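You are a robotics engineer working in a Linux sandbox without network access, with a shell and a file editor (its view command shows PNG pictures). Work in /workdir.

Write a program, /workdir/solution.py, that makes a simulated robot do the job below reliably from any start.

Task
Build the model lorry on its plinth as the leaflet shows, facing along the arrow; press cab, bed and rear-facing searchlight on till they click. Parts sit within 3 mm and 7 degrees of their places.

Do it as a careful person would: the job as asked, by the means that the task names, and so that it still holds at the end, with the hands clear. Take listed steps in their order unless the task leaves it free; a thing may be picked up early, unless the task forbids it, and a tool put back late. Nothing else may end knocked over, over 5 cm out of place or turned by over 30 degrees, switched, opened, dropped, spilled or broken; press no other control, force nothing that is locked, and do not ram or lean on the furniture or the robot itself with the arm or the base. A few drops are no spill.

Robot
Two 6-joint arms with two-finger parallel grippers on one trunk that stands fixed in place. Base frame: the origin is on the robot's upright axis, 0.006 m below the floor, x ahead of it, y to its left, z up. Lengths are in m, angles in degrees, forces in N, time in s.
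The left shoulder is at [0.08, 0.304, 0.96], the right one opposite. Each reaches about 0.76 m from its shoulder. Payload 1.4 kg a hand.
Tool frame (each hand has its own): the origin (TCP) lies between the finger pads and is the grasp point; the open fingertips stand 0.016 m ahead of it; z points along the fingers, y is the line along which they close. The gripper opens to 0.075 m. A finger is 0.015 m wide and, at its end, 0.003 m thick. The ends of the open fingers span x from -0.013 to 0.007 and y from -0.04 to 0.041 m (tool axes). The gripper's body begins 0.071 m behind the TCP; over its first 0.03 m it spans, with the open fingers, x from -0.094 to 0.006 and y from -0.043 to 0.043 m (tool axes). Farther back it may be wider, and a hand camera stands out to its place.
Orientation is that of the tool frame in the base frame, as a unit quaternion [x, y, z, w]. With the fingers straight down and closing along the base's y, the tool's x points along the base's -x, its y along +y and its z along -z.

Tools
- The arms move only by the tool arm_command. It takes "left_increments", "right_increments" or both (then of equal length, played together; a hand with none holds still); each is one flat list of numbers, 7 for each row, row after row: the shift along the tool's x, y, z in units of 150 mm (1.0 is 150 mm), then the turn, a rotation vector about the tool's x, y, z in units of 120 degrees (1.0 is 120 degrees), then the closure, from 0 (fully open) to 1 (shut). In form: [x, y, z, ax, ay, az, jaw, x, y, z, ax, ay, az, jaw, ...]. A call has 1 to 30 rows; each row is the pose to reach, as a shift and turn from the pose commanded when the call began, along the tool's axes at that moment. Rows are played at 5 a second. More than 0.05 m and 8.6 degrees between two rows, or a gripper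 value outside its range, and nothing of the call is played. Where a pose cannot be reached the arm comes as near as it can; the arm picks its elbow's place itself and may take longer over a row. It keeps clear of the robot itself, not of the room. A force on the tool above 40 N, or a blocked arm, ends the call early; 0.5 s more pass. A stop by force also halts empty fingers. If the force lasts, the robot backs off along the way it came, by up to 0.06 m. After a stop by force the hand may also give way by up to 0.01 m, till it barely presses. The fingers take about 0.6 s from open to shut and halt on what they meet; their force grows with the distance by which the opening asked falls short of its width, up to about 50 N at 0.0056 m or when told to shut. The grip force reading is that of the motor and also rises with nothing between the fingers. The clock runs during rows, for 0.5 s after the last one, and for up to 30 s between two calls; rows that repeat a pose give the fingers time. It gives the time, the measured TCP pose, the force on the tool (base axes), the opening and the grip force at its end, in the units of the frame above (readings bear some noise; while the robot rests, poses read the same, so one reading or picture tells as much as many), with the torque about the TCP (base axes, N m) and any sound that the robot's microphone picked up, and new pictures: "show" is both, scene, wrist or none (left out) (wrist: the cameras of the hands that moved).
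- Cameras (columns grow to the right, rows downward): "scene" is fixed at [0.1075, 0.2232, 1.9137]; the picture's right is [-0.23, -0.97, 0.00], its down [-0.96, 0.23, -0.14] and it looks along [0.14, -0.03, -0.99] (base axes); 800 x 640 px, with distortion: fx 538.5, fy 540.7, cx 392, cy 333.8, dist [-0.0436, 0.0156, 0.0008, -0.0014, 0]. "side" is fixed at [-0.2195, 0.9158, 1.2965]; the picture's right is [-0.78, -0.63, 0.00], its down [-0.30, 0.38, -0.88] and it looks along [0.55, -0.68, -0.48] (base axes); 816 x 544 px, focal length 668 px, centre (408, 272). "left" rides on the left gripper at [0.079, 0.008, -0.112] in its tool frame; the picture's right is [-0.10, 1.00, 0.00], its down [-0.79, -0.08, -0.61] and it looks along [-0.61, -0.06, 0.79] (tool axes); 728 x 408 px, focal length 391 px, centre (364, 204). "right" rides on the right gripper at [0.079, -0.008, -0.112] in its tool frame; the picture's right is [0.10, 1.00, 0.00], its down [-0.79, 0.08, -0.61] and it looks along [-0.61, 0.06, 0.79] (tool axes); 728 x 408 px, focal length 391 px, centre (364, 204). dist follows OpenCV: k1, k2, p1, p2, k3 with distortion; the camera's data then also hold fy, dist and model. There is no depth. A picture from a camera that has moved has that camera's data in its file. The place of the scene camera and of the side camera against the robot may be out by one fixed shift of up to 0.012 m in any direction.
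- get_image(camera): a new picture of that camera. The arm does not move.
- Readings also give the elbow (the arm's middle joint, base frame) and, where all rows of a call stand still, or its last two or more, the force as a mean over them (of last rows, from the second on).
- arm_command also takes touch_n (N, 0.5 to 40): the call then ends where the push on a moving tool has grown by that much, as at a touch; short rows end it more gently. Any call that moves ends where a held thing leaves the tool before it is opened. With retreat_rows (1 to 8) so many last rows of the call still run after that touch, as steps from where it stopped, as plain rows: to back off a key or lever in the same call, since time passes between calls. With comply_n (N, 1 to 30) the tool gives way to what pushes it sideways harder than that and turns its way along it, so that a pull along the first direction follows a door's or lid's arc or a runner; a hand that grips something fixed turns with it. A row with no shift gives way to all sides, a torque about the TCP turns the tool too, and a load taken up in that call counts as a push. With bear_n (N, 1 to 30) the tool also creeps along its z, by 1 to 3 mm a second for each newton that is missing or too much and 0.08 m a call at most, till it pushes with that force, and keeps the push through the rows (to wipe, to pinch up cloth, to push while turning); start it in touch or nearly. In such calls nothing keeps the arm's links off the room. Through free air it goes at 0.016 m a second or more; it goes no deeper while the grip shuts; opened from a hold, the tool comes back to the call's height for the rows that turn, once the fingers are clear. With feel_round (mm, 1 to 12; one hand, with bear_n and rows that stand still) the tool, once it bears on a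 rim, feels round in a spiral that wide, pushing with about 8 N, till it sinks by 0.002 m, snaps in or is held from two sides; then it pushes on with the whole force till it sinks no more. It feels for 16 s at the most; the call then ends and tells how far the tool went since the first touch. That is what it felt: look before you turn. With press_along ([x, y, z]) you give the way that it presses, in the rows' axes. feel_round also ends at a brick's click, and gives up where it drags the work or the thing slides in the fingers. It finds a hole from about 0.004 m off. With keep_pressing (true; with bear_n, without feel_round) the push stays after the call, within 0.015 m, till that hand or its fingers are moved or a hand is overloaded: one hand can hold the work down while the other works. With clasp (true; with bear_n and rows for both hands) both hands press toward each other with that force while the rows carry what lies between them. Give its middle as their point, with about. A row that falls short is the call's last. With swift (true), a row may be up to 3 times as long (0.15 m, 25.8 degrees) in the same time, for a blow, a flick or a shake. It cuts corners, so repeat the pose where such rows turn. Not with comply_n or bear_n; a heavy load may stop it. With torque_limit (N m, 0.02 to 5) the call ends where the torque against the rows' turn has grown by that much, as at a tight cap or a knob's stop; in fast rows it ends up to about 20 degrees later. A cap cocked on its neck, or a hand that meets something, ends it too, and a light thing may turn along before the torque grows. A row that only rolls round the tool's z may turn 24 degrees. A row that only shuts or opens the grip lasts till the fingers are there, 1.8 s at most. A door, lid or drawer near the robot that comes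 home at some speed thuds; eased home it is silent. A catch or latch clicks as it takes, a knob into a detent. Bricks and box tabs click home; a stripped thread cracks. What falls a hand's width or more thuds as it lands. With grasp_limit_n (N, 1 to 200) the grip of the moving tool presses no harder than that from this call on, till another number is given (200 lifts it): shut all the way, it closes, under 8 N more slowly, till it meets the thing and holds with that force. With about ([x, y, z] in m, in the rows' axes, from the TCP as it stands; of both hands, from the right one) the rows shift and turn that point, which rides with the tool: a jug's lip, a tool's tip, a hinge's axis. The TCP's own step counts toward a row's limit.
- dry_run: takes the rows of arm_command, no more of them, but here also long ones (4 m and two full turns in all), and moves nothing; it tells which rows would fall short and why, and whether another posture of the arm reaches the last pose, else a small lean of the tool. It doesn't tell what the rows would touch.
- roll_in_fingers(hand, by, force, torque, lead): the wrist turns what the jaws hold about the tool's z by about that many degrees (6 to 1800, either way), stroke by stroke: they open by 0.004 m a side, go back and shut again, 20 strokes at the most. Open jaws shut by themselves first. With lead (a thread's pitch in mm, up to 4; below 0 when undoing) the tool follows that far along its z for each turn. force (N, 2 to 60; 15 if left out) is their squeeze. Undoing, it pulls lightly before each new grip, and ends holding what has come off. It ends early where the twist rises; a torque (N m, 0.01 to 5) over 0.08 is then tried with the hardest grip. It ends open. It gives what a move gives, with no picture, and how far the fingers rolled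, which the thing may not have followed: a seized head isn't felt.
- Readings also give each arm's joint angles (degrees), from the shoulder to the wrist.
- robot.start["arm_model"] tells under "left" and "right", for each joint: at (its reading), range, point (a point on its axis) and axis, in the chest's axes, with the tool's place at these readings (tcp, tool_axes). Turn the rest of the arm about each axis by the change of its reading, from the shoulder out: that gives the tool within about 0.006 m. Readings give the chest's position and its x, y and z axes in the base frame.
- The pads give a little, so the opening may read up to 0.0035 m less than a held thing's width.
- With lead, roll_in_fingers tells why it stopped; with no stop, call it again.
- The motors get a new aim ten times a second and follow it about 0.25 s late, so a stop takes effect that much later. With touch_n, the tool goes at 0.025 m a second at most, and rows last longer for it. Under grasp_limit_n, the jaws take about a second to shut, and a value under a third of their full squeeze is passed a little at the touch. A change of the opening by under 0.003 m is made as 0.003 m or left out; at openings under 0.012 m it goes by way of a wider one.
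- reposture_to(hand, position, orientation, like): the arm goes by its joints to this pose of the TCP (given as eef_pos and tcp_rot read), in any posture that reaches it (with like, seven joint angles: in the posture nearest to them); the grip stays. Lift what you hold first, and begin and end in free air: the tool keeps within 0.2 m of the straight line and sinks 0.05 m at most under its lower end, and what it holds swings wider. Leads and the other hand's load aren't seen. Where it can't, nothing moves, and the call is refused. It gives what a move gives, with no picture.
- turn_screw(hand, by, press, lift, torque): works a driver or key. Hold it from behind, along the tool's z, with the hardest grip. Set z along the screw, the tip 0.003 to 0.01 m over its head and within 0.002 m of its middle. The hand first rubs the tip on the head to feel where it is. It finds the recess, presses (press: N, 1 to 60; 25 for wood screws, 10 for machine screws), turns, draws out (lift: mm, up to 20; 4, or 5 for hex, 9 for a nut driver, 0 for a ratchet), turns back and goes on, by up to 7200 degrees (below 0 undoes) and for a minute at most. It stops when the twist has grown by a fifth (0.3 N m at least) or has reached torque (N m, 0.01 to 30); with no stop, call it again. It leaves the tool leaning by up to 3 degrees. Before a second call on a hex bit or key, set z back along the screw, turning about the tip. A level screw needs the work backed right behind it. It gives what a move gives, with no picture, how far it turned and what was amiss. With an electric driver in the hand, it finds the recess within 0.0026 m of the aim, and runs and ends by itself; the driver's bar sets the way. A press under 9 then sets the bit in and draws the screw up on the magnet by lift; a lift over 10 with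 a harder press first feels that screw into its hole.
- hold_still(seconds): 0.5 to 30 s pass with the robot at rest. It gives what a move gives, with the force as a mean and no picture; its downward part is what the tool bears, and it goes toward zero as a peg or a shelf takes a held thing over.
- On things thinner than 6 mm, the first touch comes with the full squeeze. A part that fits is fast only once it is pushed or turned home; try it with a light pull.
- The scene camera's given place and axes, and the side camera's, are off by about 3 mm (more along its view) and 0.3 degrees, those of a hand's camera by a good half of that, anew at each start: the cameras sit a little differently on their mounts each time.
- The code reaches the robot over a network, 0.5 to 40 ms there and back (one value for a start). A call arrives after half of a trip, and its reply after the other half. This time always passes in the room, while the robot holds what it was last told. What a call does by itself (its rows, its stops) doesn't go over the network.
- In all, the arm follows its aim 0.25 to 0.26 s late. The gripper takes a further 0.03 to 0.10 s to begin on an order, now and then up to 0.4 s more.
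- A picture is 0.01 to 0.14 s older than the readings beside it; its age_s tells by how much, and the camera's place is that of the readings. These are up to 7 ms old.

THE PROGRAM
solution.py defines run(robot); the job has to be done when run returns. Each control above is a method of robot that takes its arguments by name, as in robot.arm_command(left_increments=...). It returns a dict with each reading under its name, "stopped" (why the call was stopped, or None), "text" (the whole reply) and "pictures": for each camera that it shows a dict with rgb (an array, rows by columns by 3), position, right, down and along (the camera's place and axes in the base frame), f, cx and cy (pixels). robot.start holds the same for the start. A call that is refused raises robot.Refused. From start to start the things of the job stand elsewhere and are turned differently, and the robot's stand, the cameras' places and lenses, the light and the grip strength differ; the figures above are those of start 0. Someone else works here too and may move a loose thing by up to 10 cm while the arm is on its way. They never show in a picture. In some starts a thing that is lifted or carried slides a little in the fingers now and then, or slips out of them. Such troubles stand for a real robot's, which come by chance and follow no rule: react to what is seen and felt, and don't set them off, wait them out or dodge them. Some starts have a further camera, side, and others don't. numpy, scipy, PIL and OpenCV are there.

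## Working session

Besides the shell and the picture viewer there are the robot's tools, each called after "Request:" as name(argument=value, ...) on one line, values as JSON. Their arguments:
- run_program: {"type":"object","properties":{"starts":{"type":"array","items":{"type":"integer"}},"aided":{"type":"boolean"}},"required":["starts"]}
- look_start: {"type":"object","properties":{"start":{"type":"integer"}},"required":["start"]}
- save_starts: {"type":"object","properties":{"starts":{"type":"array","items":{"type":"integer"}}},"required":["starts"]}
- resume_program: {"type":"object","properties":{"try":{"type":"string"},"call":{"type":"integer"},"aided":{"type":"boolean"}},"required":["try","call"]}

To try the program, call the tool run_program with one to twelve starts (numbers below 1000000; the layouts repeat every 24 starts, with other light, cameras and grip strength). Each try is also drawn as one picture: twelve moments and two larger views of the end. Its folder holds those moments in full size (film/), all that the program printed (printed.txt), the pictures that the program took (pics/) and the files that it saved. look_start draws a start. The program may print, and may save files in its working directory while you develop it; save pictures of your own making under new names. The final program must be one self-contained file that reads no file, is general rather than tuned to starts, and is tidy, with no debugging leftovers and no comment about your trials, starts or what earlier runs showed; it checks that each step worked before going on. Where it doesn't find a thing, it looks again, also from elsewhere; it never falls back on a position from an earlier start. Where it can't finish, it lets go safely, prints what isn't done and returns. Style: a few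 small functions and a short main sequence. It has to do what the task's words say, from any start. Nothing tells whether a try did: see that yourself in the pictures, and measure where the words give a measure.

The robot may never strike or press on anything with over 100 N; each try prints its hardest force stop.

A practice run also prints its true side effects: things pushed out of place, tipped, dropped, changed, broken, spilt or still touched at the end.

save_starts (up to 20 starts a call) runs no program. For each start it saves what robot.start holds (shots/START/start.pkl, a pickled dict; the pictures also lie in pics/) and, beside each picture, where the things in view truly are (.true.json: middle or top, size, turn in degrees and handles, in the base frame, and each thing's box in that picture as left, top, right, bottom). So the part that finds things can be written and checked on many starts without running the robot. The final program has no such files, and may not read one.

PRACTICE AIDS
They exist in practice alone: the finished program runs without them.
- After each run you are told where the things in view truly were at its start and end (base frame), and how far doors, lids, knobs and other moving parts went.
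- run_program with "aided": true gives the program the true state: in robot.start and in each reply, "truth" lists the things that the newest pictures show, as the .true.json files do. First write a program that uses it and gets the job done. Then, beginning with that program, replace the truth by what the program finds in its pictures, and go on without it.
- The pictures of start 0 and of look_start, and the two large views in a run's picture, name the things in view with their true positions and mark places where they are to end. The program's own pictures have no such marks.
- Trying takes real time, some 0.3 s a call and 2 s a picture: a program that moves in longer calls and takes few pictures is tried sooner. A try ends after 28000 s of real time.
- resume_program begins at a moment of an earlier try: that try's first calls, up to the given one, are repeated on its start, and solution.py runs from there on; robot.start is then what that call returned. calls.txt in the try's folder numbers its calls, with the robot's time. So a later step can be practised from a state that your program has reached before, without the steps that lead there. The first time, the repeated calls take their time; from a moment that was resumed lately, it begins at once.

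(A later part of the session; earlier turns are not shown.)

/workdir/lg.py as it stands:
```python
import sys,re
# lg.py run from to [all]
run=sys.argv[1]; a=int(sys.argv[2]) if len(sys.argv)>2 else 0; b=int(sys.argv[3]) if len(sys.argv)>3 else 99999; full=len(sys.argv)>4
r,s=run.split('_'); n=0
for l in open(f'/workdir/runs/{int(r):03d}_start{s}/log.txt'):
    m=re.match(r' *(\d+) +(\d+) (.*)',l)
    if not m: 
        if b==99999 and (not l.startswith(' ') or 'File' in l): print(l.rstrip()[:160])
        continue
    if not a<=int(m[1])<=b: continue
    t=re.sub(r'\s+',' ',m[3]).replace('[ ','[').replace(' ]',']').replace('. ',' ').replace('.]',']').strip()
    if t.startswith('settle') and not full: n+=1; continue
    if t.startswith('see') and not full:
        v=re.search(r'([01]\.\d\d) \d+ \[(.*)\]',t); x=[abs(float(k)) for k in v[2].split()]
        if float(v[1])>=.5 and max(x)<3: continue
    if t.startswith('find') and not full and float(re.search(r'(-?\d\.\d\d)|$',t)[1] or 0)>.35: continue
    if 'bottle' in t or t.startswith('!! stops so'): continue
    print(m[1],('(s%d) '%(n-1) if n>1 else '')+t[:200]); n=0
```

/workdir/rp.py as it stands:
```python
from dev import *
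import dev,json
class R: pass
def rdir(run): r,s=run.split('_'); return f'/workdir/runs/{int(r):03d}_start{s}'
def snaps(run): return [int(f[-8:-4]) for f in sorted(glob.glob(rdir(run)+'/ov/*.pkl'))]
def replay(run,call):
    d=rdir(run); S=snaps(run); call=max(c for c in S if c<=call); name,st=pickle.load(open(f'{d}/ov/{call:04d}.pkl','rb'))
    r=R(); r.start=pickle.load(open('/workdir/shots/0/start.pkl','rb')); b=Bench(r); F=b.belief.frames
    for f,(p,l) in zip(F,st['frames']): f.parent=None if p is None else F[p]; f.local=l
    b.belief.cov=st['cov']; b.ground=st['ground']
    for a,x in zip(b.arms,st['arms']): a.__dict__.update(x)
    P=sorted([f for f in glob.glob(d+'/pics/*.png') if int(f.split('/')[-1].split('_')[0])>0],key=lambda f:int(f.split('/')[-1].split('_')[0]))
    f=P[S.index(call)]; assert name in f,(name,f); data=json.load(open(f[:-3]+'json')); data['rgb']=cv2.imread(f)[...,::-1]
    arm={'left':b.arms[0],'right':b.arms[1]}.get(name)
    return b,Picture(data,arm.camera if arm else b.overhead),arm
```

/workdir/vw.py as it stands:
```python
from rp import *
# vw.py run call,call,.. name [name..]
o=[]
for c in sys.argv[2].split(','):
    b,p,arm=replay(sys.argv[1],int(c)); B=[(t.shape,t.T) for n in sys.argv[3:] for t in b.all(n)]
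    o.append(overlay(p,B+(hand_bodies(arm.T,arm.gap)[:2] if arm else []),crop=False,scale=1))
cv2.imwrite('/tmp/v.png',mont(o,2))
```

```bash
cd /workdir && wc -l src/* && cat src/e_arm.py
```

```text
   209 src/a_geo.py
   171 src/b_parts.py
   312 src/c_vision.py
   105 src/d_frames.py
   314 src/e_arm.py
   120 src/f_bench.py
   353 src/g_plan.py
   186 src/h_look.py
   482 src/i_work.py
    11 src/z_main.py
  2263 total
# ---------------------------------------------------------------- the arms

LIMITS = np.radians([[-148, -88, 14, -88, -88, -118], [148, 118, 175, 88, 88, 118]])
AXES = (2, 1, 1, 1, 0, 2)
READ_AT_ZERO = (0, 0, 0, 0, 90, 0)
LINKS = np.array([(0, 0, 0), (20, 0, 0), (0, 0, 264), (-60, 0, 245), (0, 0, 74), (0, 0, 0)], float)
TCP = np.array([44, 0, 166.4])
LINK_WEIGHTS = (14, 10, 4.5, 4, 7.5)
STIFFNESS = np.array([80, 80, 80, 10, 10, 10]) * 1000.0
BACKLASH = np.radians([0.14, 0.02, 0.02, 0.05, 0.05, 0.04])
GIVE = np.array([0.05, 0.04, 0.04, 0.06, 0.06, 0.05])
FRICTION = np.radians([0.3, 1.5, 1.0, 0.7, 0.7, 0.65])
SCATTER = np.radians([0.1, 0.4, 0.25, 0.15, 0.15, 0.15])
FINGER_SECTIONS = [(16, (-7, 5), 3), (0, (-17, 6), 7), (-28, (-38, 7), 12), (-55, (-90, 8), 22), (-69, (-98, 8), 23)]
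FINGERS = [Shape([Solid([(x, s * y, z) for z, xs, thick in ends for x in xs for y in (0, thick)], BLACK)
                  for ends in zip(FINGER_SECTIONS, FINGER_SECTIONS[1:])]) for s in (1, -1)]
HAND = Shape([box((-94, 8), both(48), (-84, -63), BLACK), lathe([(30, -197), (30, -84)], BLACK, shift(-44), 8),
              box((-20, 75), both(10), (-127, -118), BLACK),
              box(both(11), both(19), both(11), BLACK, shift(87.5, 0, -124) @ turn(Y, -38))])
LIMBS = {1: Shape([box(both(40), both(45), (-40, 304), WHITE)]),
         2: Shape([box((-98, -24), both(38), (-10, 280), WHITE), box((-98, 40), both(45), (-40, 70), BLACK)]),
         3: Shape([box((-85, 32), both(36), (-32, 106), BLACK)])}
STAND = Shape([box((-80, 158), both(445), (795, 862), BLACK), box((-85, 5), both(45), (862, 1500), BLACK)]
              + [box(both(42, 60), both(42, y), (862, 960), BLACK) for y in both(300)])
TRUNK = Shape(STAND.solids + [box((18, 130), both(50, y), (960, 1100), BLACK) for y in both(300)])


def hand_bodies(tool, gap):
    return [(finger, tool @ shift(0, s * gap / 2)) for finger, s in zip(FINGERS, (1, -1))] + [(HAND, tool)]


def link_poses(base, joints):
    """Poses of the six links and of the tool, for any array of joint angles."""
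    T, poses = shift(*base), []
    for k, axis in enumerate(AXES):
        step = np.tile(shift(*LINKS[k]), joints.shape[:-1] + (1, 1))
        a, b = (axis + 1) % 3, (axis + 2) % 3
        step[..., a, a] = step[..., b, b] = np.cos(joints[..., k])
        step[..., b, a], step[..., a, b] = np.sin(joints[..., k]), -np.sin(joints[..., k])
        T = T @ step
        poses.append(T)
    return poses + [T @ shift(*TCP)]


def joints_for(base, tools):
    """Joint angles with the elbow up for any array of tool poses; out of reach, the elbow is past its limit."""
    wrist = tools[..., :3, 3] - tools[..., :3, :3] @ TCP - base
    swing = np.arctan2(wrist[..., 1], wrist[..., 0])
    cos, sin = np.cos(swing)[..., None], np.sin(swing)[..., None]
    out, across = cos * tools[..., 0, :3] + sin * tools[..., 1, :3], cos * tools[..., 1, :3] - sin * tools[..., 0, :3]
    pitch = np.arctan2(-out[..., 2], -tools[..., 2, 2]) + np.pi
    r = norm(wrist[..., :2], axis=-1) - LINKS[1, 0] - LINKS[4, 2] * np.sin(pitch)
    z = wrist[..., 2] - LINKS[4, 2] * np.cos(pitch)
    upper, fore = LINKS[2, 2], norm(LINKS[3])
    bend = np.arccos(np.clip((r * r + z * z - upper ** 2 - fore ** 2) / (2 * upper * fore), -1, 1))
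    shoulder = np.arctan2(r, z) - np.arctan2(fore * np.sin(bend), upper + fore * np.cos(bend))
    elbow = bend - np.arctan2(LINKS[3, 0], LINKS[3, 2])
    return np.stack([swing, shoulder, elbow, pitch - shoulder - elbow, -np.arcsin(np.clip(across[..., 2], -1, 1)),
                     np.arctan2(across[..., 0], across[..., 1])], -1)


def twists(links, pivot):
    """The step about the pivot that each joint makes as it turns, as the columns of a matrix."""
    axes = np.stack([link[..., :3, axis] for link, axis in zip(links, AXES)], -2)
    places = np.stack([link[..., :3, 3] for link in links[:6]], -2)
    return np.concatenate([np.cross(axes, pivot[..., None, :] - places), axes], -1).swapaxes(-1, -2)


def weight_torques(links):
    torques = 0
    for k, weight in enumerate(LINK_WEIGHTS, 1):
        middle = (links[k][..., :3, 3] + links[k + 1][..., :3, 3]) / 2
        torques -= weight / 1000 * twists(links, middle)[..., 2, :] * (np.arange(6) <= k)
    return torques


def leeway(joints):
    """Degrees by which each joint stays inside its range."""
    return np.degrees(np.minimum(joints - LIMITS[0], LIMITS[1] - joints))


class Trouble(Exception):
    """A step did not work."""


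class Barred(Trouble):
    """The robot would not follow a way."""


class Hidden(Trouble):
    """A place cannot be looked at."""


class Arm(Frame):
    """The frame is the tool's true pose: the read joints, their learnt errors, and a little slack."""
    SLACK = spread(0.8, 0.16)
    SUBSETS = np.array(list(itertools.product((0, 1), repeat=6)))[1:]

    def __init__(self, belief, robot, side):
        super().__init__(belief, None, SAME, self.SLACK)
        self.robot, self.side, self.outward = robot, side, 1 if side == "left" else -1
        self.base = np.array([60, 300 * self.outward, 960.0])
        self.mirror = np.array([-self.outward, 1, 1, 1, -self.outward, -self.outward])
        sizes = np.r_[np.radians([4, 0.9, 0.9, 2.8, 2.5, 2.8, 0.001, 0.03, 0.03, 0.1, 0.15, 0.2]), 15, 15, 15, np.radians([1, 1.5, 4.5])]
        self.error_slot = belief.add(np.diag(sizes ** 2))
        self.errors = np.r_[np.zeros(6), np.radians([0, 0.03, 0.03, 0.48, 0.4, 0.4]), np.zeros(6)]
        self.friction, self.bias = FRICTION, np.radians([0, -0.25, -0.15, 0, 0, 0])
        self.read = self.aim = self.taken_up = self.reading(robot.start)
        self.jaw, self.opening, self.clicks, self.caution, self.mishaps = 0.0, WIDEST, 0, 1, []
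        self.note(robot.start)
        self.lens = Picture(robot.start["pictures"][side])
        self.camera = Frame(belief, self, inv(link_poses(self.base, self.read)[-1]) @ self.lens.T, spread((1.6, 1.2, 2.2), 0.2))
        self.assume_calibrated()

    def assume_calibrated(self):
        """With the fingers straight down, the errors leave the fingertips within some millimetres of the reading."""
        for x, y in itertools.product((220, 400), (-220, 150)):
            tool = shift(*self.base + (x, y * self.outward, -130)) @ turn(Y, 180)
            joints, H = joints_for(self.base, tool), np.zeros((3, len(self.belief.cov)))
            H[:, self.error_slot] = self.jacobian(joints, tool[:3, 3])[:3] @ self.misreading(joints)[1]
            self.belief.absorb(H, np.eye(3) / 6 ** 2, -H[:, self.error_slot] @ self.errors / 6 ** 2, np.zeros((3, 3)))

    def misreading(self, joints, towards=1, rounds=2):
        """True less read angles, from the read ones (towards 1) or the true ones (-1), and its slope by the errors.

        The errors are each joint's zero, its sag under weight, and a shift and turn of the whole arm. The joints
        stand in for that shift and turn, but by no more than a limit, which tells near full stretch.
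        """
        sag = np.eye(6) * weight_torques(link_poses(self.base, joints))[..., None]
        own, whole = self.errors[:6] + sag @ self.errors[6:12], 0
        for _ in range(rounds):
            links = link_poses(self.base, np.maximum(joints + towards * whole / 2 + min(towards, 0) * own, LIMITS[0] + 0.03))
            slope = np.linalg.inv(twists(links, self.base))
            whole = slope @ self.errors[12:]
            size = np.maximum(norm(whole, axis=-1, keepdims=True) / 0.19, 1)
            whole = whole / size
        unit = whole * (size > 1) / 0.19
        slope = (slope - unit[..., None] * (unit[..., None, :] @ slope)) / size[..., None]
        return own + whole, np.concatenate([np.eye(6) + 0 * sag, sag, slope], -1)

    def room(self, joints):
        """Degrees by which both the true and the read angles stay inside their ranges."""
        room = leeway(joints)
        some = room.min(-1) > 0
        room[some] = np.minimum(room[some], leeway(joints[some] - self.misreading(joints[some], -1, 1)[0]))
        return room

    def jacobian(self, joints, pivot):
        return twists(link_poses(self.base, joints), pivot)

    def strength(self, tool):
        """The hardest downward push, up to what is of use, that the soft joints bear at a tool pose."""
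        return min(34, 0.27 / np.abs(self.jacobian(joints_for(self.base, tool), tool[:3, 3])[2] / STIFFNESS).max())

    def reading(self, reply):
        """The joint angles, refined by the finer reading of the tool."""
        get = lambda name: np.array(reply[f"{self.side}_{name}"])
        read = np.radians(np.delete(get("joint angles"), 2) - READ_AT_ZERO) * self.mirror
        tool = pose(Rotation.from_quat(get("tcp_rot")).as_matrix(), 1000 * get("eef_pos"))
        J = self.jacobian(read, tool[:3, 3])
        weighted = J.T @ np.linalg.inv(spread(0.13, 0.045))
        miss = between(link_poses(self.base, read)[-1], tool)
        return read + np.linalg.solve(weighted @ J + np.eye(6) / np.radians(0.035) ** 2, weighted @ miss)

    def note(self, reply):
        read = self.reading(reply)
        kept = np.exp(-(np.degrees(norm(read - self.read)) + 0.2) / 50)
        self.local = nudged(SAME, kept * between(SAME, self.local))
        self.belief.fade(self.slot, kept, (1 - kept ** 2) * self.SLACK)
        coasted = np.abs(read - self.read) > 0.08
        self.read, self.gap = read, 1000 * float(reply[f"{self.side}_finger_gap"])
        self.taken_up = np.where(coasted, read, np.clip(self.taken_up, read - BACKLASH, read + BACKLASH))
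        self.clicks += any(sound in reply["text"].partition("heard")[2] for sound in ("snap", "click"))
        trace("note", self, reply)
        self.correct(np.zeros(len(self.belief.cov)))

    def correct(self, errors):
        super().correct(errors)
        self.errors = self.errors + errors[self.error_slot]
        self.misread, self.terms = self.misreading(self.read)
        self.joints = self.taken_up - GIVE * (self.aim - self.read) + self.misread
        self.links = link_poses(self.base, self.joints)

    @property
    def carrier(self):
        return self.links[-1]

    def motion(self, pivot):
        H = super().motion(pivot)
        H[:, self.error_slot] = self.jacobian(self.joints, pivot) @ self.terms
        return H

    @contextlib.contextmanager
    def imagined_at(self, tool, gap):
        kept, self.links, self.gap = (self.links, self.gap), link_poses(self.base, joints_for(self.base, tool)), gap
        try:
            yield
        finally:
            self.links, self.gap = kept

    def bodies(self):
        return hand_bodies(self.T, self.gap) + [(shape, self.links[k]) for k, shape in LIMBS.items()]

    def play(self, aims):
        """Sends joint aims as rows of tool poses, with more rows where the steps are too long."""
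        rows = [self.aim]
        for aim in np.clip(aims, LIMITS[0] + 0.005, LIMITS[1] - 0.005):
            mm, degrees = apart(*link_poses(self.base, np.array([rows[-1], aim]))[-1])
            rows += list(np.linspace(rows[-1], aim, int(max(mm / 42, degrees / 7.5, np.abs(aim - rows[-1]).max() / 0.14)) + 2)[1:])
        while len(rows) > 1:
            tools = link_poses(self.base, np.array(rows[:31]))[-1]
            steps = [np.r_[T[:3, 3] / 150, np.degrees(rotvec(T)) / 120, self.jaw] for T in inv(tools[0]) @ tools[1:]]
            steps = list(itertools.takewhile(lambda step: norm(step[3:6]) < 1.25, steps))
            order = {f"{self.side}_increments": np.ravel(steps).tolist()}
            if "fall short" in self.robot.dry_run(**order)["text"]:
                if self.read[2] < 0.45:
                    self.aim_afresh()
                raise Barred(f"the {self.side} arm would not get there")
            reply = self.robot.arm_command(**order)
            rows = rows[len(steps):]
            fell_short = "out of reach" in reply["text"]
            self.aim = self.reading(reply) if reply["stopped"] or fell_short else rows[0]
            self.note(reply)
            if reply["stopped"]:
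                raise Trouble(f"the {self.side} arm was stopped: {reply['stopped']}")
            if fell_short:
                self.aim_afresh()
                raise Barred(f"the {self.side} arm did not get there")

    def aim_afresh(self):
        """Gives the joints an aim outright; an elbow near full stretch, from where rows are not followed, bends a little."""
        aim = self.read + self.bias + max(0.55 - self.read[2], 0) * np.array([0, -0.65, 1, -0.35, 0, 0])
        tool, like = link_poses(self.base, aim)[-1], np.insert(np.degrees(aim * self.mirror) + READ_AT_ZERO, 2, 0)
        with contextlib.suppress(self.robot.Refused):
            reply = self.robot.reposture_to(hand=self.side, position=(tool[:3, 3] / 1000).tolist(), like=like.tolist(),
                                            orientation=Rotation.from_matrix(tool[:3, :3]).as_quat().tolist())
            self.aim = self.reading(reply) if reply["stopped"] else aim
            self.note(reply)
            trace("AFRESH", np.degrees(self.read))

    def lead(self, reads, ahead):
        """Leads the joints through these readings, each one ahead of its friction, and then takes the load off."""
        ways = np.tanh(np.diff(np.r_[[self.read], reads], axis=0) / np.radians(0.04))
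        aims = reads + self.bias + ways * ahead
        self.play([*aims, aims[-1], reads[-1] + self.bias])

    def follow(self, path):
        self.lead(path - self.misreading(path, -1)[0], 0.85 * self.friction)

    def glide(self, goal, step=10):
        """Moves the tool along a straight line."""
        start, way = self.T, between(self.T, goal)
        count = int(max(norm(way[:3]), 150 * norm(way[3:])) / step) + 1
        path = joints_for(self.base, np.array([nudged(start, way * (k + 1) / count) for k in range(count)]) @ inv(self.local))
        if leeway(path).min() < -4:
            raise Trouble(f"the {self.side} arm does not reach")
        self.follow(path)

    def settle(self, goal, weights, tries=12):
        """Steps as few joints as will do till the weighted miss is below 1; returns the number of steps."""
        extra = np.zeros(6)
        for count in range(tries):
            miss = weights @ between(self.T, goal)
            trace("settle", miss)
            if norm(miss) < 1 + 0.04 * count or (extra > 0.7 * self.friction).any():
                break
            slope = np.eye(6) + (self.misreading(self.read + 0.01 * np.eye(6))[0] - self.misread).T / 0.01
            A = (weights @ self.jacobian(self.joints, self.T[:3, 3]) @ slope) * self.SUBSETS[:, None]
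            steps = np.linalg.solve(A.swapaxes(1, 2) @ A + 30 * np.eye(6), A.swapaxes(1, 2)) @ miss
            cramped = (leeway(self.read + 1.2 * steps) < np.minimum(leeway(self.read), (1, 1, 7, 1, 1, 1))).any(1)
            left = norm(miss - np.einsum("sij,sj->si", A, steps), axis=1) + 3 * cramped
            step = steps[(norm(A * SCATTER, axis=(1, 2)) + left + 20 * np.maximum(left - 0.75 - 0.03 * count, 0)).argmin()]
            step, before = step / max(np.abs(step).max() / 0.06, 1) * (np.abs(step) > 1e-6), self.read
            step += (step != 0) * (self.taken_up - self.read + np.sign(step) * BACKLASH)
            self.lead([before + step], self.friction + extra)
            trace("data", self.side, step, self.read - before, self.bias, self.friction, extra)
            stuck = np.abs(self.read - before) < 0.3 * np.abs(step)
            unhindered = (np.abs(before + step - self.read) < 1.3 * FRICTION).all()
            short = np.clip(before + step - self.read + np.sign(step) * extra, -0.01, 0.01) * (step != 0) * ~stuck * unhindered
            self.bias = np.clip(self.bias + 0.25 * short, -0.6 * FRICTION, 0.6 * FRICTION)
            self.friction = np.clip(self.friction + 0.2 * short * np.sign(step), FRICTION / 2, FRICTION * 2)
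            extra = np.where(stuck, np.minimum(extra + 0.2 * self.friction, FRICTION), 0)
        return count

    def sink(self, mm, shakes=0):
        """Lowers the tool by the shoulder alone, so that its way is known exactly; the wrist may shake more and more."""
        high = self.read + self.bias
        high[1] = max(high[1] + self.friction[1], self.aim[1])
        low = high + np.eye(6)[1] * mm / abs(self.jacobian(self.joints, self.T[:3, 3])[2, 1])
        if shakes:
            wobble = [(0, 0, 0, np.cos(a), np.sin(a), np.sin(1.7 * a)) for a in 0.85 * np.arange(shakes)]
            self.play([*np.linspace(high, low, shakes) + np.linspace(1.4, 2.8, shakes)[:, None] * self.friction * wobble, low, low])
        else:
            self.play([*np.linspace(self.aim, low, 5)[2:], low])

    def bear(self, goal, forces):
        """Aims at the goal and pushes on what is there with each of the forces in turn."""
        way = joints_for(self.base, goal @ inv(self.local)) - self.joints
        share = np.minimum(np.arange(1, len(forces) + 1) / min(len(forces), 4), 1)[:, None]
        push = forces @ self.jacobian(self.joints, apply(self.T, (-1, 0, 8)))[:3] / STIFFNESS
        unloaded = self.joints - self.misread
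        self.play(unloaded + self.bias + share * way + np.tanh(way / np.radians(0.2)) * self.friction + (1 + GIVE) * push)

    def relax(self):
        for _ in range(1 + (np.abs(self.aim - self.read).max() > 0.08)):
            self.play(np.linspace(self.aim, self.read + self.bias - GIVE * (self.aim - self.read), 4)[1:])

    def open_to(self, gap):
        jaw = float(np.clip(1 - gap / WIDEST, 0, 1))
        if jaw != self.jaw:
            self.jaw = jaw
            self.play([self.aim] * 2)
```

```bash
cd /workdir && cat src/i_work.py src/z_main.py
```

```text
# ---------------------------------------------------------------- handling the parts

PADS = np.array([-1, 0, 10])
SLIDE = spread((4, 0.1, 4), (0.5, 8, 0.4))
SEARCH_OFFSETS = [(0, 0), (0, 0), (0, 0.9), (0, -0.9), (0.9, 0), (-0.9, 0), (0, 0)]


class Seat:
    """Where a part belongs on its carrier, and how it gets there.

    It enters `depth` above its place, by an opening of half length `span` that lies `foot` above its own
    origin, and has to be aimed within about `within` along and across the carrier. Next to a close neighbour
    it comes down ahead (`aside` 1) or behind (-1). One that `snaps` is pressed on till it clicks.
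    A board may enter at a slant, and slides upright once it is let go.
    """

    def __init__(self, name, carrier, local, depth, span, foot=0.0, within=(0.55, 0.55), aside=0, snaps=False, part=None):
        self.name, self.carrier, self.local, self.depth, self.span = name, carrier, local, depth, span
        self.foot, self.within, self.aside, self.snaps = foot, within, aside, snaps
        self.part, self.clicked, self.earlier = part, False, []
        self.slants = [rocked(angle, -12) for angle in range(-15, 16, 3)] if "board" in name else [SAME]

    @property
    def T(self):
        return self.carrier.T @ self.local

    @property
    def miss(self):
        """The step from the seat to its part, in the carrier's axes."""
        return between(self.local, inv(self.carrier.T) @ self.part.like(self.T))

    def holds(self, mm, degrees, sideways=0):
        """Whether the part is this near, with more leeway sideways; till it has clicked, it rests a little higher."""
        miss = self.miss
        high = miss[2] - np.clip(miss[2], 0, 3) * (self.snaps and not self.clicked)
        return norm(miss[:2]) < mm + sideways and abs(high) < mm and np.degrees(norm(miss[3:])) < degrees

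    @property
    def filled(self):
        return self.part.parent is self.carrier and self.holds(20, 15)

    @property
    def done(self):
        return self.filled and (self.clicked or not self.snaps)

    def outlook(self, bench):
        """What each hold will cost at the pick and at the seat, once the parts before this one are on."""
        with supposing({seat.part: (seat.carrier, seat.local) for seat in self.earlier}):
            return pick_costs(bench, self.part)[0], seat_costs(bench, self)[0]

    def effort(self, first, last):
        """The cost of the easiest way here; a board does not stand by itself for a change of grip."""
        return np.minimum((first + last).min(-1), first.min(-1) + last.min() + (np.inf if "board" in self.name else 10))


def leaflet_steps(bench):
    base, frame, bed_ = bench["plinth"], bench["chassis"], bench["bed"]
    seats = [*[Seat("axle", base, shift(x, 0.4, 21), 1.5, 30, -21, (0.6, 0.6)) for x in (AXLES[0], AXLES[2], AXLES[1])],
             Seat("chassis", base, shift(0, 0, 40.4), 12, 80, -25, (0.7, 0.7)),
             Seat("bonnet", frame, shift(75.9), 8.1, 20),
             Seat("radiator", frame, shift(107.4), 8.1, 20, aside=1),
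             Seat("cab", frame, shift(28.3), 8.1, 20, aside=-1, snaps=True),
             Seat("bed", frame, shift(-59.3), 8.1, 30, aside=-1, snaps=True),
             Seat("spare wheel", bed_, shift(-18.55, 0, 23.1), 18.4, 3, -7),
             *[Seat("side board", bed_, shift(2.85, y, 30.1), 16, 50, -14, (0.9, 0.6), aside=-1) for y in both(40.25)],
             Seat("tail board", bed_, shift(-54, 0, 30.1) @ turn(Z, 90), 16, 33, -14, (0.6, 0.9)),
             Seat("searchlight", bed_, shift(23.65, 0, 32), 8.3, 12, snaps=True)]
    for k, seat in enumerate(seats):
        seat.earlier = seats[:k]
        left = [thing for thing in bench.all(seat.name) if all(thing is not other.part for other in seats)]
        seat.part = min(left, key=lambda thing: norm(thing.centre - apply(base.T, seat.local[:3, 3])))
    return seats


def table_seat(bench, part, T):
    return Seat(part.name, bench.table, inv(bench.table.T) @ T, 0, 40, within=(4, 4), part=part)


def backward(tool):
    """Directions in which open fingers can leave a part."""
    return [-(tool @ turn(Y, angle))[:3, 2] for angle in (0, 30, -30)]


def tolerance(mm, degrees, axes=SAME):
    return np.linalg.inv(np.sqrt(spread(mm, degrees))) @ np.kron(np.eye(2), axes[:3, :3].T)


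def about_pads(part, cov):
    """The uncertainty of a held part that may move so much about the finger pads."""
    carry = lever(part.local[:3, 3] - PADS)
    return carry @ cov @ carry.T


def find_held(bench, picture, part):
    """Searches for a part that does not show where it was in the fingers; one that has moved far needs a new grip."""
    arm, before, search = part.parent, part.T, Search(picture, *bench.group(part))
    pads, axes = arm.T @ shift(*PADS), np.kron(np.eye(2), arm.T[:3, :3])
    doubt = axes @ SLIDE @ axes.T + bench.belief.relative(part, picture.frame)[1]
    guesses = [search.climb(pads @ turn(Y, swing) @ inv(pads) @ before, 3 * doubt, 200)[0] for swing in range(-75, 76, 15)]
    T, score = max((search.polish(guess, doubt / 2) for guess in guesses), key=lambda guess: guess[1])
    trace("HELD", part.name, score, search.polish(before, doubt / 20)[1], between(inv(arm.T) @ before, inv(arm.T) @ T) * DEG)
    if score > max(search.polish(before, doubt / 20)[1] + 0.2, 0.25):
        part.attach(arm, T, SLIDE / 4)
        bench.see(picture, part)
        if max(apart(before, part.like(before))) > 12:
            raise Trouble(f"the {part.name} has slid in the fingers")


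def see_held(bench, picture, part):
    """Measures how a part sits in the fingers, with the camera of either hand."""
    arm, slide = part.parent, about_pads(part, SLIDE)
    if arm.gap < 1:
        raise Trouble(f"the {part.name} slipped out")
    own = picture.frame is arm.camera
    part.loosen(own * about_pads(part, spread((0.15, 0.02, 0.15), (0.05, 0.4, 0.05))))
    if bench.see(picture, part, {part: slide} if own else {part: slide / 2, arm: ARM_DOUBT}) is False:
        find_held(bench, picture, part)


def pick(bench, part, move):
    """Takes a part from where it lies, or by way of the other hand."""
    arm = move.arm
    if move.offer:
        pick(bench, part, move.offer)
        travel(bench, move.offer.arm, joints_for(move.offer.arm.base, move.offer.end @ move.offer.grip.tool))
        grasp(bench, part, move, part.like(move.start))
        let_go(bench, move.offer.arm)
        park(bench, move.offer.arm)
    else:
        park(bench, bench.other(arm))
        grasp(bench, part, move, move.start)
        arm.glide(way_out(bench, arm, arm.T, [Z]), 5)
    see_held(bench, bench.snap(arm), part)


def grasp(bench, part, move, start):
    """Brings the open fingers round a part, watching it on the way, and shuts them."""
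    arm, hold = move.arm, inv(part.T) @ start @ move.grip.tool
    arm.opening = roomy_opening(bench, arm, part.T @ hold, move.grip.opening)
    arm.open_to(arm.opening)
    outside = way_out(bench, arm, part.T @ hold, backward(part.T @ hold))
    travel(bench, arm, joints_for(arm.base, outside))
    for goal, mm in ((inv(part.T) @ outside, (3, 2, 5)), (hold, (2, 1.5, 2)), (hold, (1.8, 1.2, 1.8))):
        picture, before = bench.snap(arm), part.T
        if part.parent is bench.block:
            bench.see(picture, bench.block)
            part.loosen(SLOT_PLAY / 4)
        if bench.see(picture, part, least=0.3) is False or apart(before, part.T)[0] > 10:
            raise Trouble(f"the {part.name} is not where it was")
        if apart(arm.T, part.T @ goal)[0] > 8:
            arm.glide(part.T @ goal, 6)
        arm.settle(part.T @ goal, tolerance(mm, (2, 2.5, 2), arm.T), 10)
    if apart(arm.T, part.T @ hold)[0] > 7:
        raise Trouble(f"the fingers do not get round the {part.name}")
    arm.opening = move.grip.opening
    arm.open_to(move.grip.width + 3)
    arm.open_to(0)
    trace("gripped", arm.gap, move.grip.width, between(hold, inv(part.T) @ arm.T) * DEG)
    if not -4 < arm.gap - move.grip.width < 3:
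        raise Trouble(f"the grip on the {part.name} failed")
    planned = move.grip.tool @ shift(*PADS)
    slid = between(SAME, inv(planned) @ inv(part.like(arm.T @ inv(move.grip.tool))) @ arm.T @ shift(*PADS)) * (1, 0, 1, 0, 1, 0)
    part.attach(arm, arm.T @ shift(*PADS) @ inv(planned @ nudged(SAME, slid)), 0)
    part.loosen(about_pads(part, spread((0.6, 0.15, 0.6), (0.3, 1.2, 0.25))))
    part.astray = False


def see_carrier(bench, arm, seat, picture):
    """Measures what a part is to sit on; the lorry has a little play on its plinth."""
    if seat.carrier is bench.table:
        return None
    doubts = {arm: 2 * ARM_DOUBT}
    if seat.carrier in (bench["chassis"], bench["bed"]):
        play = spread((0.3, 0.25, 0.02), (0.02, 0.02, 0.12))
        bench["chassis"].loosen(play)
        doubts[bench["chassis"]] = 50 * play
    return bench.see(picture, seat.carrier, doubts)


def measure(bench, eyes, seat):
    """Sees the held part and its carrier together, with the camera of its own hand and of the one that watches."""
    part, holder = seat.part, seat.part.parent
    for arm in eyes:
        picture = bench.snap(arm)
        if arm is holder:
            see_held(bench, picture, part)
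        see_carrier(bench, arm, seat, picture)
        if arm is not holder:
            see_held(bench, picture, part)


def hover(arm, seat, tool, height=3.5, laxity=1):
    """Settles above the seat's entry, on the arc by which the shoulder will lower the part."""
    entry = shift(0, 0, seat.depth) @ tool
    foot = seat.T[:3, 3] + (seat.depth + seat.foot) * Z
    arc = arm.jacobian(arm.joints, foot)[:3, 1]
    shear = np.eye(6)
    shear[:2, 2] = -arc[:2] / arc[2]
    tilt, within = min(2.2, 90 / seat.part.shape.hull.radius), np.multiply(seat.within, laxity)
    weights = tolerance((*within, 2.2), (tilt, tilt, np.degrees(within.min() / seat.span)), seat.carrier.T)
    return arm.settle(shift(*height * arc / arc[2]) @ entry, weights @ shear @ lever(foot - entry[:3, 3]))


def push(force, sway=0.0):
    """Forces that grow to a downward push and then sway round."""
    rising = [(0, 0, -force * k / 4) for k in (0, 0.5, 1, 2, 3, 4)]
    circling = [(sway * np.cos(a), sway * np.sin(a), -force) for a in np.arange(8 if sway else 0) * np.pi / 4]
    return np.array(rising + circling + rising[-1:])


def lower(arm, seat, tool):
    """Lowers the hovering part, shakes it where it catches, and pushes it lightly once it has entered."""
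    trace("hover", seat.miss * DEG)
    arm.sink(seat.miss[2] - seat.depth + 3.5)
    for _ in range(3):
        if seat.miss[2] > seat.depth + 1:
            arm.sink(4)
    trace("sunk", seat.miss * DEG)
    if seat.miss[2] > max(seat.depth - 2.5, 1):
        arm.sink(5, 24 if seat.depth > 2 else 0)
        trace("shaken", seat.miss * DEG)
    for force in (5, 7):
        if 1.5 < seat.miss[2] < seat.depth - 0.5:
            arm.bear(tool, push(force, 1.5))
            trace("bore", seat.miss * DEG)


def insert(bench, arm, seat, end):
    """Carries the part over its seat and lowers it in, anew where it lands on the rim; returns the arms that look on."""
    part, eyes = seat.part, [arm]
    slant, twin = min(itertools.product(seat.slants, part.kind.twins), key=lambda way: apart(seat.T @ way[0] @ way[1], end)[1])

    def tool(x=0.0, y=0.0, z=0.0):
        return shift(*seat.carrier.T[:3, :3] @ (x, y, z)) @ seat.T @ slant @ twin @ inv(part.local)

    travel(bench, arm, joints_for(arm.base, way_out(bench, arm, tool(8 * seat.aside, 0, seat.depth), [Z])))
    if seat.depth:
        eyes = post_watcher(bench, arm, tool(z=seat.depth + 4), [part, seat.carrier], apply(seat.T, (seat.depth + seat.foot) * Z))
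    measure(bench, eyes, seat)
    if clearance(bench, arm, joints_for(arm.base, tool()[None]), arm.gap, [part, *bench.on(part), *bench.arms])[0] < -5:
        raise Trouble(f"the grip on the {part.name} leaves the hand no room")
    if seat.aside:
        arm.glide(tool(8 * seat.aside, 0, seat.depth + 8), 5)
        measure(bench, eyes, seat)
        hover(arm, seat, tool(3 * seat.aside), 5, 2)
    for attempt, (x, y) in enumerate(SEARCH_OFFSETS):
        if attempt or not seat.aside:
            arm.glide(tool(seat.aside, 0, seat.depth + 7), 5)
        for _ in range(4):
            measure(bench, eyes, seat)
            if not hover(arm, seat, tool(x + 0.3 * seat.aside, y)):
                break
        clicks = arm.clicks
        lower(arm, seat, tool())
        measure(bench, eyes, seat)
        trace("LOWERED", part.name, attempt, seat.miss * DEG)
        if seat.snaps and arm.clicks == clicks and (seat.holds(2.5, 6) or norm(seat.miss[:2]) < 1.3) and not press(arm):
            arm.relax()
            measure(bench, eyes, seat)
            trace("UNCLICKED", seat.miss * DEG)
        seat.clicked = bool(seat.snaps) and arm.clicks > clicks
        entered = apart(slant, SAME)[1] > 1 and seat.miss[2] < seat.depth - 4 and norm(seat.miss[:2]) < 5
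        if seat.clicked or entered or seat.holds(2.5, 6) or (not seat.depth and (attempt or seat.miss[2] < 3)):
            return eyes
    raise Trouble(f"the {part.name} does not go in")


def press(arm):
    """Pushes down harder and harder, as far as the wrist can, till a click is heard."""
    before, start = arm.clicks, arm.T
    for low, high in itertools.pairwise(np.linspace(4, arm.strength(start), 8)):
        arm.bear(shift(0, 0, -0.5) @ arm.T, np.linspace(low, high, 4)[:, None] * -Z)
        trace("pressed", high, between(start, arm.T) * DEG, _D.last[arm.side + "_wrist_force"])
        if arm.clicks > before or apart(start, arm.T)[0] > 9:
            break
    return arm.clicks > before


def press_again(bench, seat):
    """Takes a stronger grip on a part that sits in its seat but has not clicked, and presses it on."""
    move = plan_press(bench, seat.part)
    arm, clicks = move.arm, move.arm.clicks
    park(bench, bench.other(arm))
    grasp(bench, seat.part, move, move.start)
    arm.bear(seat.T @ inv(seat.part.local), push(7, 1.5))
    seat.clicked = arm.clicks > clicks or press(arm)
    if not seat.clicked:
        raise Trouble(f"the {seat.name} does not click and has to come off again")
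    let_go(bench, arm)
    check(bench, [arm], seat)


def let_go(bench, arm):
    """Opens the fingers as far as they were before the grip and takes the hand clear."""
    arm.relax()
    for part in bench.on(arm):
        part.attach(bench.table, part.T, spread(1, 2))
    arm.open_to(min(arm.gap + 4, arm.opening))
    arm.open_to(arm.opening and roomy_opening(bench, arm, arm.T, arm.opening))
    arm.glide(way_out(bench, arm, arm.T, backward(arm.T) + [Z]), 5)


def check(bench, eyes, seat):
    """Looks whether the part sits in its seat, and if so makes it one with its carrier."""
    part, seen = seat.part, []
    for arm in eyes:
        picture = bench.snap(arm)
        seen.append([see_carrier(bench, arm, seat, picture), bench.see(picture, part, {part: PLACE_DOUBT + spread((0, 0, 5), 3)})])
    trace("PLACED", part.name, seen, "lorry", (bench["chassis"].parent is bench["plinth"]) and between(SAME, bench["chassis"].local)[[0, 1, 5]] * (1, 1, 57.3), seat.miss * DEG)
    if seat.clicked or (any(map(all, seen)) and seat.holds(2.7, 6.5, 1.5 * (seat.depth > 2))):
        snug = seat.clicked if seat.snaps else seat.carrier is bench["chassis"]
        part.attach(seat.carrier, seat.T if snug else part.T, spread(0.2, 0.3))


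def set_aside(bench, arm, part):
    """Puts a held part down: a board in its slot if the grip allows, anything else on bare table or else just above it."""
    hold = arm, Grip(inv(part.local), arm.gap, 0)
    arm.glide(way_out(bench, arm, arm.T, [Z]), 5)
    park(bench, bench.other(arm))
    slot = [Seat(part.name, bench.block, bench.slots[part], 9.3, 30, -14, (3, 0.7), part=part)] if part in bench.slots else []
    free = [T for T, cost in zip(*free_places(bench, part)) if cost < 4]
    for seats in filter(None, [slot, *([table_seat(bench, part, shift(0, 0, rise) @ T) for T in free] for rise in (0, 6, 15, 40))]):
        places = np.array([seat.T for seat in seats])[:, None] @ part.kind.twins
        (cost,), (end,) = grip_costs(bench, part, places.reshape(-1, 4, 4), [hold])
        if np.isfinite(cost):
            insert(bench, arm, min(seats, key=lambda seat: min(sum(apart(seat.T @ twin, end)) for twin in part.kind.twins)), end)
            part.astray = True
            return let_go(bench, arm)
    raise Trouble(f"no place to put the {part.name} down")


def free_hands(bench):
    """After a mishap, empties the hands and takes them clear of things."""
    for arm in sorted(bench.arms, key=lambda arm: len(bench.on(arm))):
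        for part in bench.on(arm):
            arm.relax()
            if arm.gap < 1:
                part.lose()
            else:
                set_aside(bench, arm, part)
        if clearance(bench, arm, arm.joints[None], arm.gap)[0] < 10:
            let_go(bench, arm)


def carry_over(bench, thing, move):
    """Moves a thing from one place on the table to another."""
    thing.home = thing.home or table_seat(bench, thing, thing.T)
    pick(bench, thing, move)
    if bench.on(thing):
        carry_low(bench, move.arm, way_out(bench, move.arm, move.end @ inv(thing.local), [Z]))
    insert(bench, move.arm, table_seat(bench, thing, move.end), move.end)
    let_go(bench, move.arm)


def bring(bench, seat):
    """Moves the part into its seat, or to where it can be gripped better."""
    move = plan(bench, seat)
    if not move.final or seat.carrier is bench.table:
        return carry_over(bench, seat.part, move)
    pick(bench, seat.part, move)
    eyes = insert(bench, move.arm, seat, move.end)
    let_go(bench, move.arm)
    check(bench, eyes, seat)
    park(bench, bench.other(move.arm))


def review(bench, seats):
    """Looks whether the parts that sit loose and uncovered are still in their seats; any other has to be seen to again."""
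    covered = bench.all("axle") if bench["chassis"].parent is bench["plinth"] else []
    loose = [seat for seat in seats if seat.filled and not (seat.clicked or seat.part in covered or bench.on(seat.part))]
    bench.in_doubt, parts = False, [seat.part for seat in loose]
    if loose:
        arm, picture = look_at(bench, np.concatenate([part.corners for part in parts]), 260, without=parts)
        for seat in loose:
            see_carrier(bench, arm, seat, picture)
            if bench.see(picture, seat.part, least=0.3) is False or not seat.holds(3.5, 8, 1.5):
                trace("REVIEWED", seat.name, seat.miss * DEG)
                seat.part.attach(bench.table, seat.part.T, spread(1, 2))


def advance(bench, goal):
    """Does whatever comes next on the way to a seat, going by where the parts are seen; returns whether that seat is done."""
    seats = [*goal.earlier, goal]
    if bench.in_doubt:
        with contextlib.suppress(Trouble):
            review(bench, goal.earlier)
    seat = next((seat for seat in seats if not seat.done), goal)
    if not seat.filled:
        survey(bench)
        arm = inspect(bench, seat.part)
        if seat.depth and seat.holds(12, 20):
            check(bench, [arm], seat)
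    if not seat.filled:
        bring(bench, seat)
    if seat.filled and not seat.done:
        press_again(bench, seat)
    return all(seat.done for seat in seats)


def awkward(bench, thing, seats):
    """Whether the block stands where its boards are hard to fit from, or a part where the lorry will hem it in."""
    if thing is bench.block:
        return any(seat.effort(*seat.outlook(bench)) > 21 for seat in seats)
    return seats[0].outlook(bench)[0].min() > pick_costs(bench, thing)[0].min() + 6


def make_handy(bench, thing, seats):
    """Moves a thing to a better place on the table, if it needs one to go on to these seats."""
    survey(bench)
    inspect(bench, thing)
    if awkward(bench, thing, seats):
        carry_over(bench, thing, plan_shift(bench, thing, seats))
    return True


def persist(bench, step, *details, tries=10):
    """Repeats a step, through mishaps, till it reports success; returns whether it did."""
    for arm in bench.arms:
        arm.caution, arm.mishaps = 1, []
    for _ in range(tries):
        try:
            free_hands(bench)
            if step(bench, *details):
                return True
        except (Trouble, bench.robot.Refused, ValueError, IndexError, cv2.error) as trouble:
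            trace("TROUBLE", trouble)
            print(f"Setback: {trouble}")
            bench.in_doubt = True
            for arm in bench.arms:
                arm.mishaps.append(arm.T)
    return False


def clear_plinth(bench, seats):
    """Sees to the parts that lie close to the plinth while they are still easy to reach."""
    base = bench["plinth"]
    for seat in seats[4:]:
        if seat.part.parent is bench.table and base.shape.hull.box_distance(apply(inv(base.T), seat.part.corners)).min() < 60:
            persist(bench, make_handy, seat.part, [seat], tries=3)


def build(bench, seats):
    """Mounts the parts in their order, as far as that works.

    Of the two side boards, a standing one goes before a fallen one. Their block ends where it stood.
    """
    boards = [seat for seat in seats if "board" in seat.name]
    for seat in seats:
        if seat is boards[0]:
            persist(bench, make_handy, bench.block, boards, tries=7)
            if abs(seat.part.T[2, 2]) < 0.9:
                seat.part, boards[1].part = boards[1].part, seat.part
        if not persist(bench, advance, seat):
            break
    else:
        bench.in_doubt = True
        persist(bench, advance, seats[-1])
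    if bench.block.home and not persist(bench, advance, bench.block.home):
        print("Not done: putting the slotted block back")


def clear_hands(bench):
    """Leaves both hands empty and away from the table."""
    if not persist(bench, lambda _: True, tries=3):
        for arm in bench.arms:
            for part in bench.on(arm):
                with contextlib.suppress(Trouble, bench.robot.Refused):
                    arm.glide(shift(0, 0, -drop_height(bench, part)) @ arm.T, 5)
                with contextlib.suppress(Trouble, bench.robot.Refused):
                    let_go(bench, arm)
    for arm in bench.arms:
        persist(bench, park, arm, tries=2)


def drop_height(bench, part):
    """How far a held part is above whatever lies under it."""
    drops = np.arange(0, 400, 2)
    poses = np.array([shift(0, 0, -drop) @ part.T for drop in drops])
    gaps = least_gaps([(skin_of(part.kind), poses, 0)], bench.bodies([part, *bench.on(part), *bench.arms]), bench.table.T[2, 3], 5)
    return drops[(gaps < 0.5).argmax()]


def run(robot):
    bench = Bench(robot)
    if persist(bench, get_ready, tries=3):
        seats = leaflet_steps(bench)
        clear_plinth(bench, seats)
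        build(bench, seats)
        undone = [seat.name for seat in seats if not seat.done]
    else:
        undone = ["the whole lorry"]
    clear_hands(bench)
    print("Not done: " + ", ".join(undone) if undone else "The lorry is built.")
```

```bash
cd /workdir && python3 lg.py 43_2401 355 372 all | cut -c1-200 | head -70
```

```text
356 find r cab 0.65 0.29 0.26 [466.9 -196.3 772.2] [-1 -0 0.1]
356 see r cab 0.76 529 [0.2 0 -0.4 -0.1 0.1 -0]
356 PLAN cab 20.6 [('r', 59, 38), ('l', 59, 0)]
358 see r cab 0.95 296 [-1.3 1.7 -0.4 -0.2 -0.1 -0.1]
359 settle [0.1 0.8 0 0.1 -0.1 0.1]
360 see r cab 0.87 311 [-0.5 -0.7 -0.1 -0 -0 0.1]
361 settle [-3.8 -4.6 4.7 1.2 -1.2 0.9]
362 settle [-3.7 -4.5 4.6 1.2 -1.2 0.9]
363 settle [-3.7 -4.5 4.7 1.2 -1.2 0.9]
364 settle [-3.8 -4.5 4.6 1.3 -1.3 0.7]
365 settle [-3.9 -4.3 4.5 1.3 -1.3 0.7]
366 see r cab 0.71 220 [0.1 -0.5 0.1 -0.1 0 0]
367 settle [-4.6 -5.8 4.9 1.3 -1.3 0.7]
368 settle [-4.5 -5.8 4.9 1.3 -1.3 0.7]
369 settle [-4.6 -5.7 4.9 1.2 -1.4 0.7]
370 settle [-4.6 -5.5 4.8 1.3 -1.4 0.6]
371 settle [-4.6 -5.6 4.8 1.3 -1.4 0.6]
371 TROUBLE the fingers do not get round the cab
```

```bash
cd /workdir && python3 lg.py 43_2401 384 416 all | cut -c1-200 | head -50; python3 lg.py 43_2401 555 582 all | cut -c1-200 | head -50; python3 lg.py 43_2419 742 802 all | cut -c1-200 | head -80; python3 vw.py 43_2401 358,360,366 cab
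```

```text
384 find r cab 0.61 0.34 0.30 [466.2 -194.6 772.1] [-1 -0 0.1]
384 see r cab 0.77 506 [-0.1 0.2 -0.3 0.1 0.2 0.1]
384 PLAN cab 20.6 [('l', 59, 38), ('l', 59, 0)]
389 see l cab 0.93 344 [1.4 0.2 -0.2 -0.3 0 0.2]
389 settle [-2.2 0.1 0.2 0 -0.3 -0.5]
390 settle [-0.7 -0.1 0.1 0.2 0.2 -0.3]
391 see l cab 0.91 348 [0 0.2 -0.2 -0 0.1 0.1]
392 settle [2.4 3.5 4.5 -0.5 0 -0.1]
393 settle [3 5 4.3 -0.9 0.1 0.2]
394 settle [3.2 4.8 4.4 -1.1 0.2 0.3]
395 settle [3.6 4.8 4.6 -1.2 0.4 0.5]
396 settle [4.9 4.4 3.4 -0.9 0.4 0.6]
397 settle [5.3 4.4 3.6 -1.1 0.5 0.7]
398 settle [5.6 4.5 3.7 -1.3 0.7 0.8]
399 settle [5.5 4.2 3.4 -1 0.6 0.6]
400 settle [5.9 4.1 3.6 -1.2 0.7 0.7]
401 settle [5.7 3.8 3.3 -0.9 0.6 0.6]
403 see l cab 0.87 410 [0.8 0.3 0.3 0 -0 -0]
404 settle [5.6 4.8 3.3 -0.5 0.4 0.3]
405 settle [5.7 4.6 3.4 -0.7 0.5 0.5]
406 settle [6.2 4.7 3.7 -0.9 0.7 0.7]
407 settle [6.4 4.9 3.7 -0.9 0.7 0.7]
408 settle [6.7 4.8 4 -1.1 0.8 0.7]
409 settle [6.8 4.4 3.6 -0.8 0.7 0.5]
410 settle [7 5.2 3.9 -1.1 0.9 0.6]
411 settle [7.2 5.4 3.9 -1.2 0.9 0.6]
412 settle [7 4.6 3.9 -0.9 0.8 0.6]
413 settle [6 7.3 4.1 -1.8 0.7 0.9]
414 TROUBLE the fingers do not get round the cab
565 find l bed 0.47 0.23 0.14 [296.2 66.2 749.2] [0 -0 1]
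565 see l bed 0.65 811 [0.3 -0.3 -0.5 -0.1 -0.1 0]
565 PLAN bed 3.8 [('l', 24, 8)]
568 see l bed 0.81 708 [-0.7 -0.6 -0.7 -0.1 -0.2 -0.1]
569 settle [0.2 -0.1 -0.3 0.1 0 -0.1]
570 see l bed 0.84 762 [1.4 0.7 -0 -0 0 0]
571 settle [-5.1 -6.4 7.5 0.5 -1 -0.6]
572 settle [-4.9 -6.2 7.5 0.6 -1.1 -0.6]
573 settle [-4.6 -6.4 7.5 0.8 -1.2 -0.6]
574 settle [-4.5 -6.3 7.6 0.9 -1.3 -0.6]
575 settle [-4.3 -6.4 7.7 1.1 -1.4 -0.6]
576 see l bed 0.83 706 [1.1 -0.1 0.2 -0.1 0 0.1]
577 settle [-5.6 -8.6 8 0.7 -1.1 -0.6]
578 settle [-5.4 -8.4 8.1 0.8 -1.1 -0.6]
579 settle [-5.3 -8.2 8.1 0.8 -1.2 -0.6]
580 settle [-5.3 -8.2 8.2 1 -1.3 -0.6]
581 settle [-5.2 -8.2 8.2 1.1 -1.3 -0.6]
581 TROUBLE the fingers do not get round the bed
742 see l bed 0.82 144 [0.1 -0.1 -0.1 0 0 0]
742 see l tail board 0.91 90 [0 0 -0 -0 -0.3 -0]
742 PLACED tail board [[True, True], [True, True]] lorry [-1.3 0.8 0.9] [-0 0.6 0.3 -0 0.4 -0.5]
753 find r searchlight 0.27 0.12 0.12 [404.1 -243.6 749.5] [-1 -0 0.1]
753 find r searchlight 0.27 0.19 0.16 [404.1 -243.6 749.5] [-1 -0 0.1]
753 see r searchlight 0.71 445 [0.5 0.2 -0.8 -0.4 0.2 0.3]
753 PLAN searchlight 13.3 [('r', 42, 45)]
756 see r searchlight 0.69 516 [0.4 -0.3 0 -0.4 0.1 -0]
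757 settle [-0.4 0.7 0.1 0.1 -0.1 -0]
758 see r searchlight 0.72 529 [-0.2 -0.3 -0.3 -0.1 -0.1 0.1]
759 settle [-3.8 1.4 1.8 0 -0.6 0.3]
760 settle [-3.7 1.6 1.7 0 -0.5 0.2]
761 settle [-3.7 1.8 1.7 0 -0.5 0.2]
762 settle [-3.7 1.8 1.7 0.1 -0.4 0.2]
763 settle [-3.6 1.7 1.7 0 -0.4 0.2]
764 see r searchlight 0.63 569 [0.2 0.4 0.1 -0 0 0.1]
765 settle [-4.1 2.4 1.9 0 -0.4 0.2]
766 settle [-4.2 2.5 2 0 -0.4 0.2]
767 settle [-4.2 2.6 2 0 -0.3 0.1]
768 settle [-4.1 2.3 2 0 -0.3 0.2]
769 settle [-4 2.3 2 -0 -0.5 0.2]
769 TROUBLE the fingers do not get round the searchlight
778 see r chassis 0.68 511 [0.3 -0.6 0.6 0 -0 -0.1]
778 see r bonnet 0.69 333 [0.2 -0.2 0.1 0 0.1 0]
778 see r chassis 0.68 513 [-0.1 0.1 0.1 0 0 0]
778 see r radiator 0.64 90 [-0.1 0.4 0.3 -0.1 -0 0.1]
778 see r bed 0.72 492 [-0.1 -0.1 -0.1 0 -0 0.1]
778 see r spare wheel 0.86 96 [-0.1 0.2 -0.2 0 -0 -0]
778 see r bed 0.72 495 [0 -0.1 -0.1 0 0 0.1]
778 see r side board 0.83 48 [-0 -0 -0 0.1 0 -0.1]
778 see r bed 0.72 494 [0.1 -0.1 -0.1 -0 0 0]
778 see r side board 0.82 144 [0 -0 -0 -0 -0 0.1]
778 see r bed 0.71 495 [0 -0.1 -0.1 -0 0 0]
778 see r tail board 0.00 0 [0 0 0 0 0 0]
784 find r searchlight 0.37 0.21 0.15 [403.2 -243.6 750.3] [-1 -0 0.1]
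784 see r searchlight 0.66 347 [0 0.7 -0.5 -0.5 -0.5 0.3]
784 PLAN searchlight 16.5 [('r', 42, 45)]
788 see r searchlight 0.72 531 [0.5 0.7 -0.9 0 -0.4 -0.2]
788 settle [-0.8 0.8 -0 0.2 -0.5 0.4]
789 settle [-0.6 0.5 -0 -0.1 -0.4 0]
790 see r searchlight 0.72 522 [0.4 -0.9 0.1 -0 0.1 0.2]
791 settle [-3.9 1 1.7 0.1 -0.6 0.4]
792 settle [-3.8 0.9 1.6 0.1 -0.6 0.4]
793 settle [-3.8 1 1.7 0.1 -0.5 0.4]
794 settle [-3.9 1 1.6 0.1 -0.4 0.3]
795 settle [-4 1 1.6 0.2 -0.3 0.3]
796 see r searchlight 0.60 560 [0.2 0 -0.3 -0 -0.1 -0]
797 settle [-4.3 1.3 2 0.1 -0.5 0.3]
798 settle [-4.3 1.2 2 0.1 -0.5 0.3]
799 settle [-4.4 1.3 2 0.2 -0.3 0.3]
800 settle [-4.3 1.2 1.9 0.1 -0.4 0.3]
801 settle [-4.5 1.3 2 0.1 -0.4 0.2]
801 TROUBLE the fingers do not get round the searchlight
```

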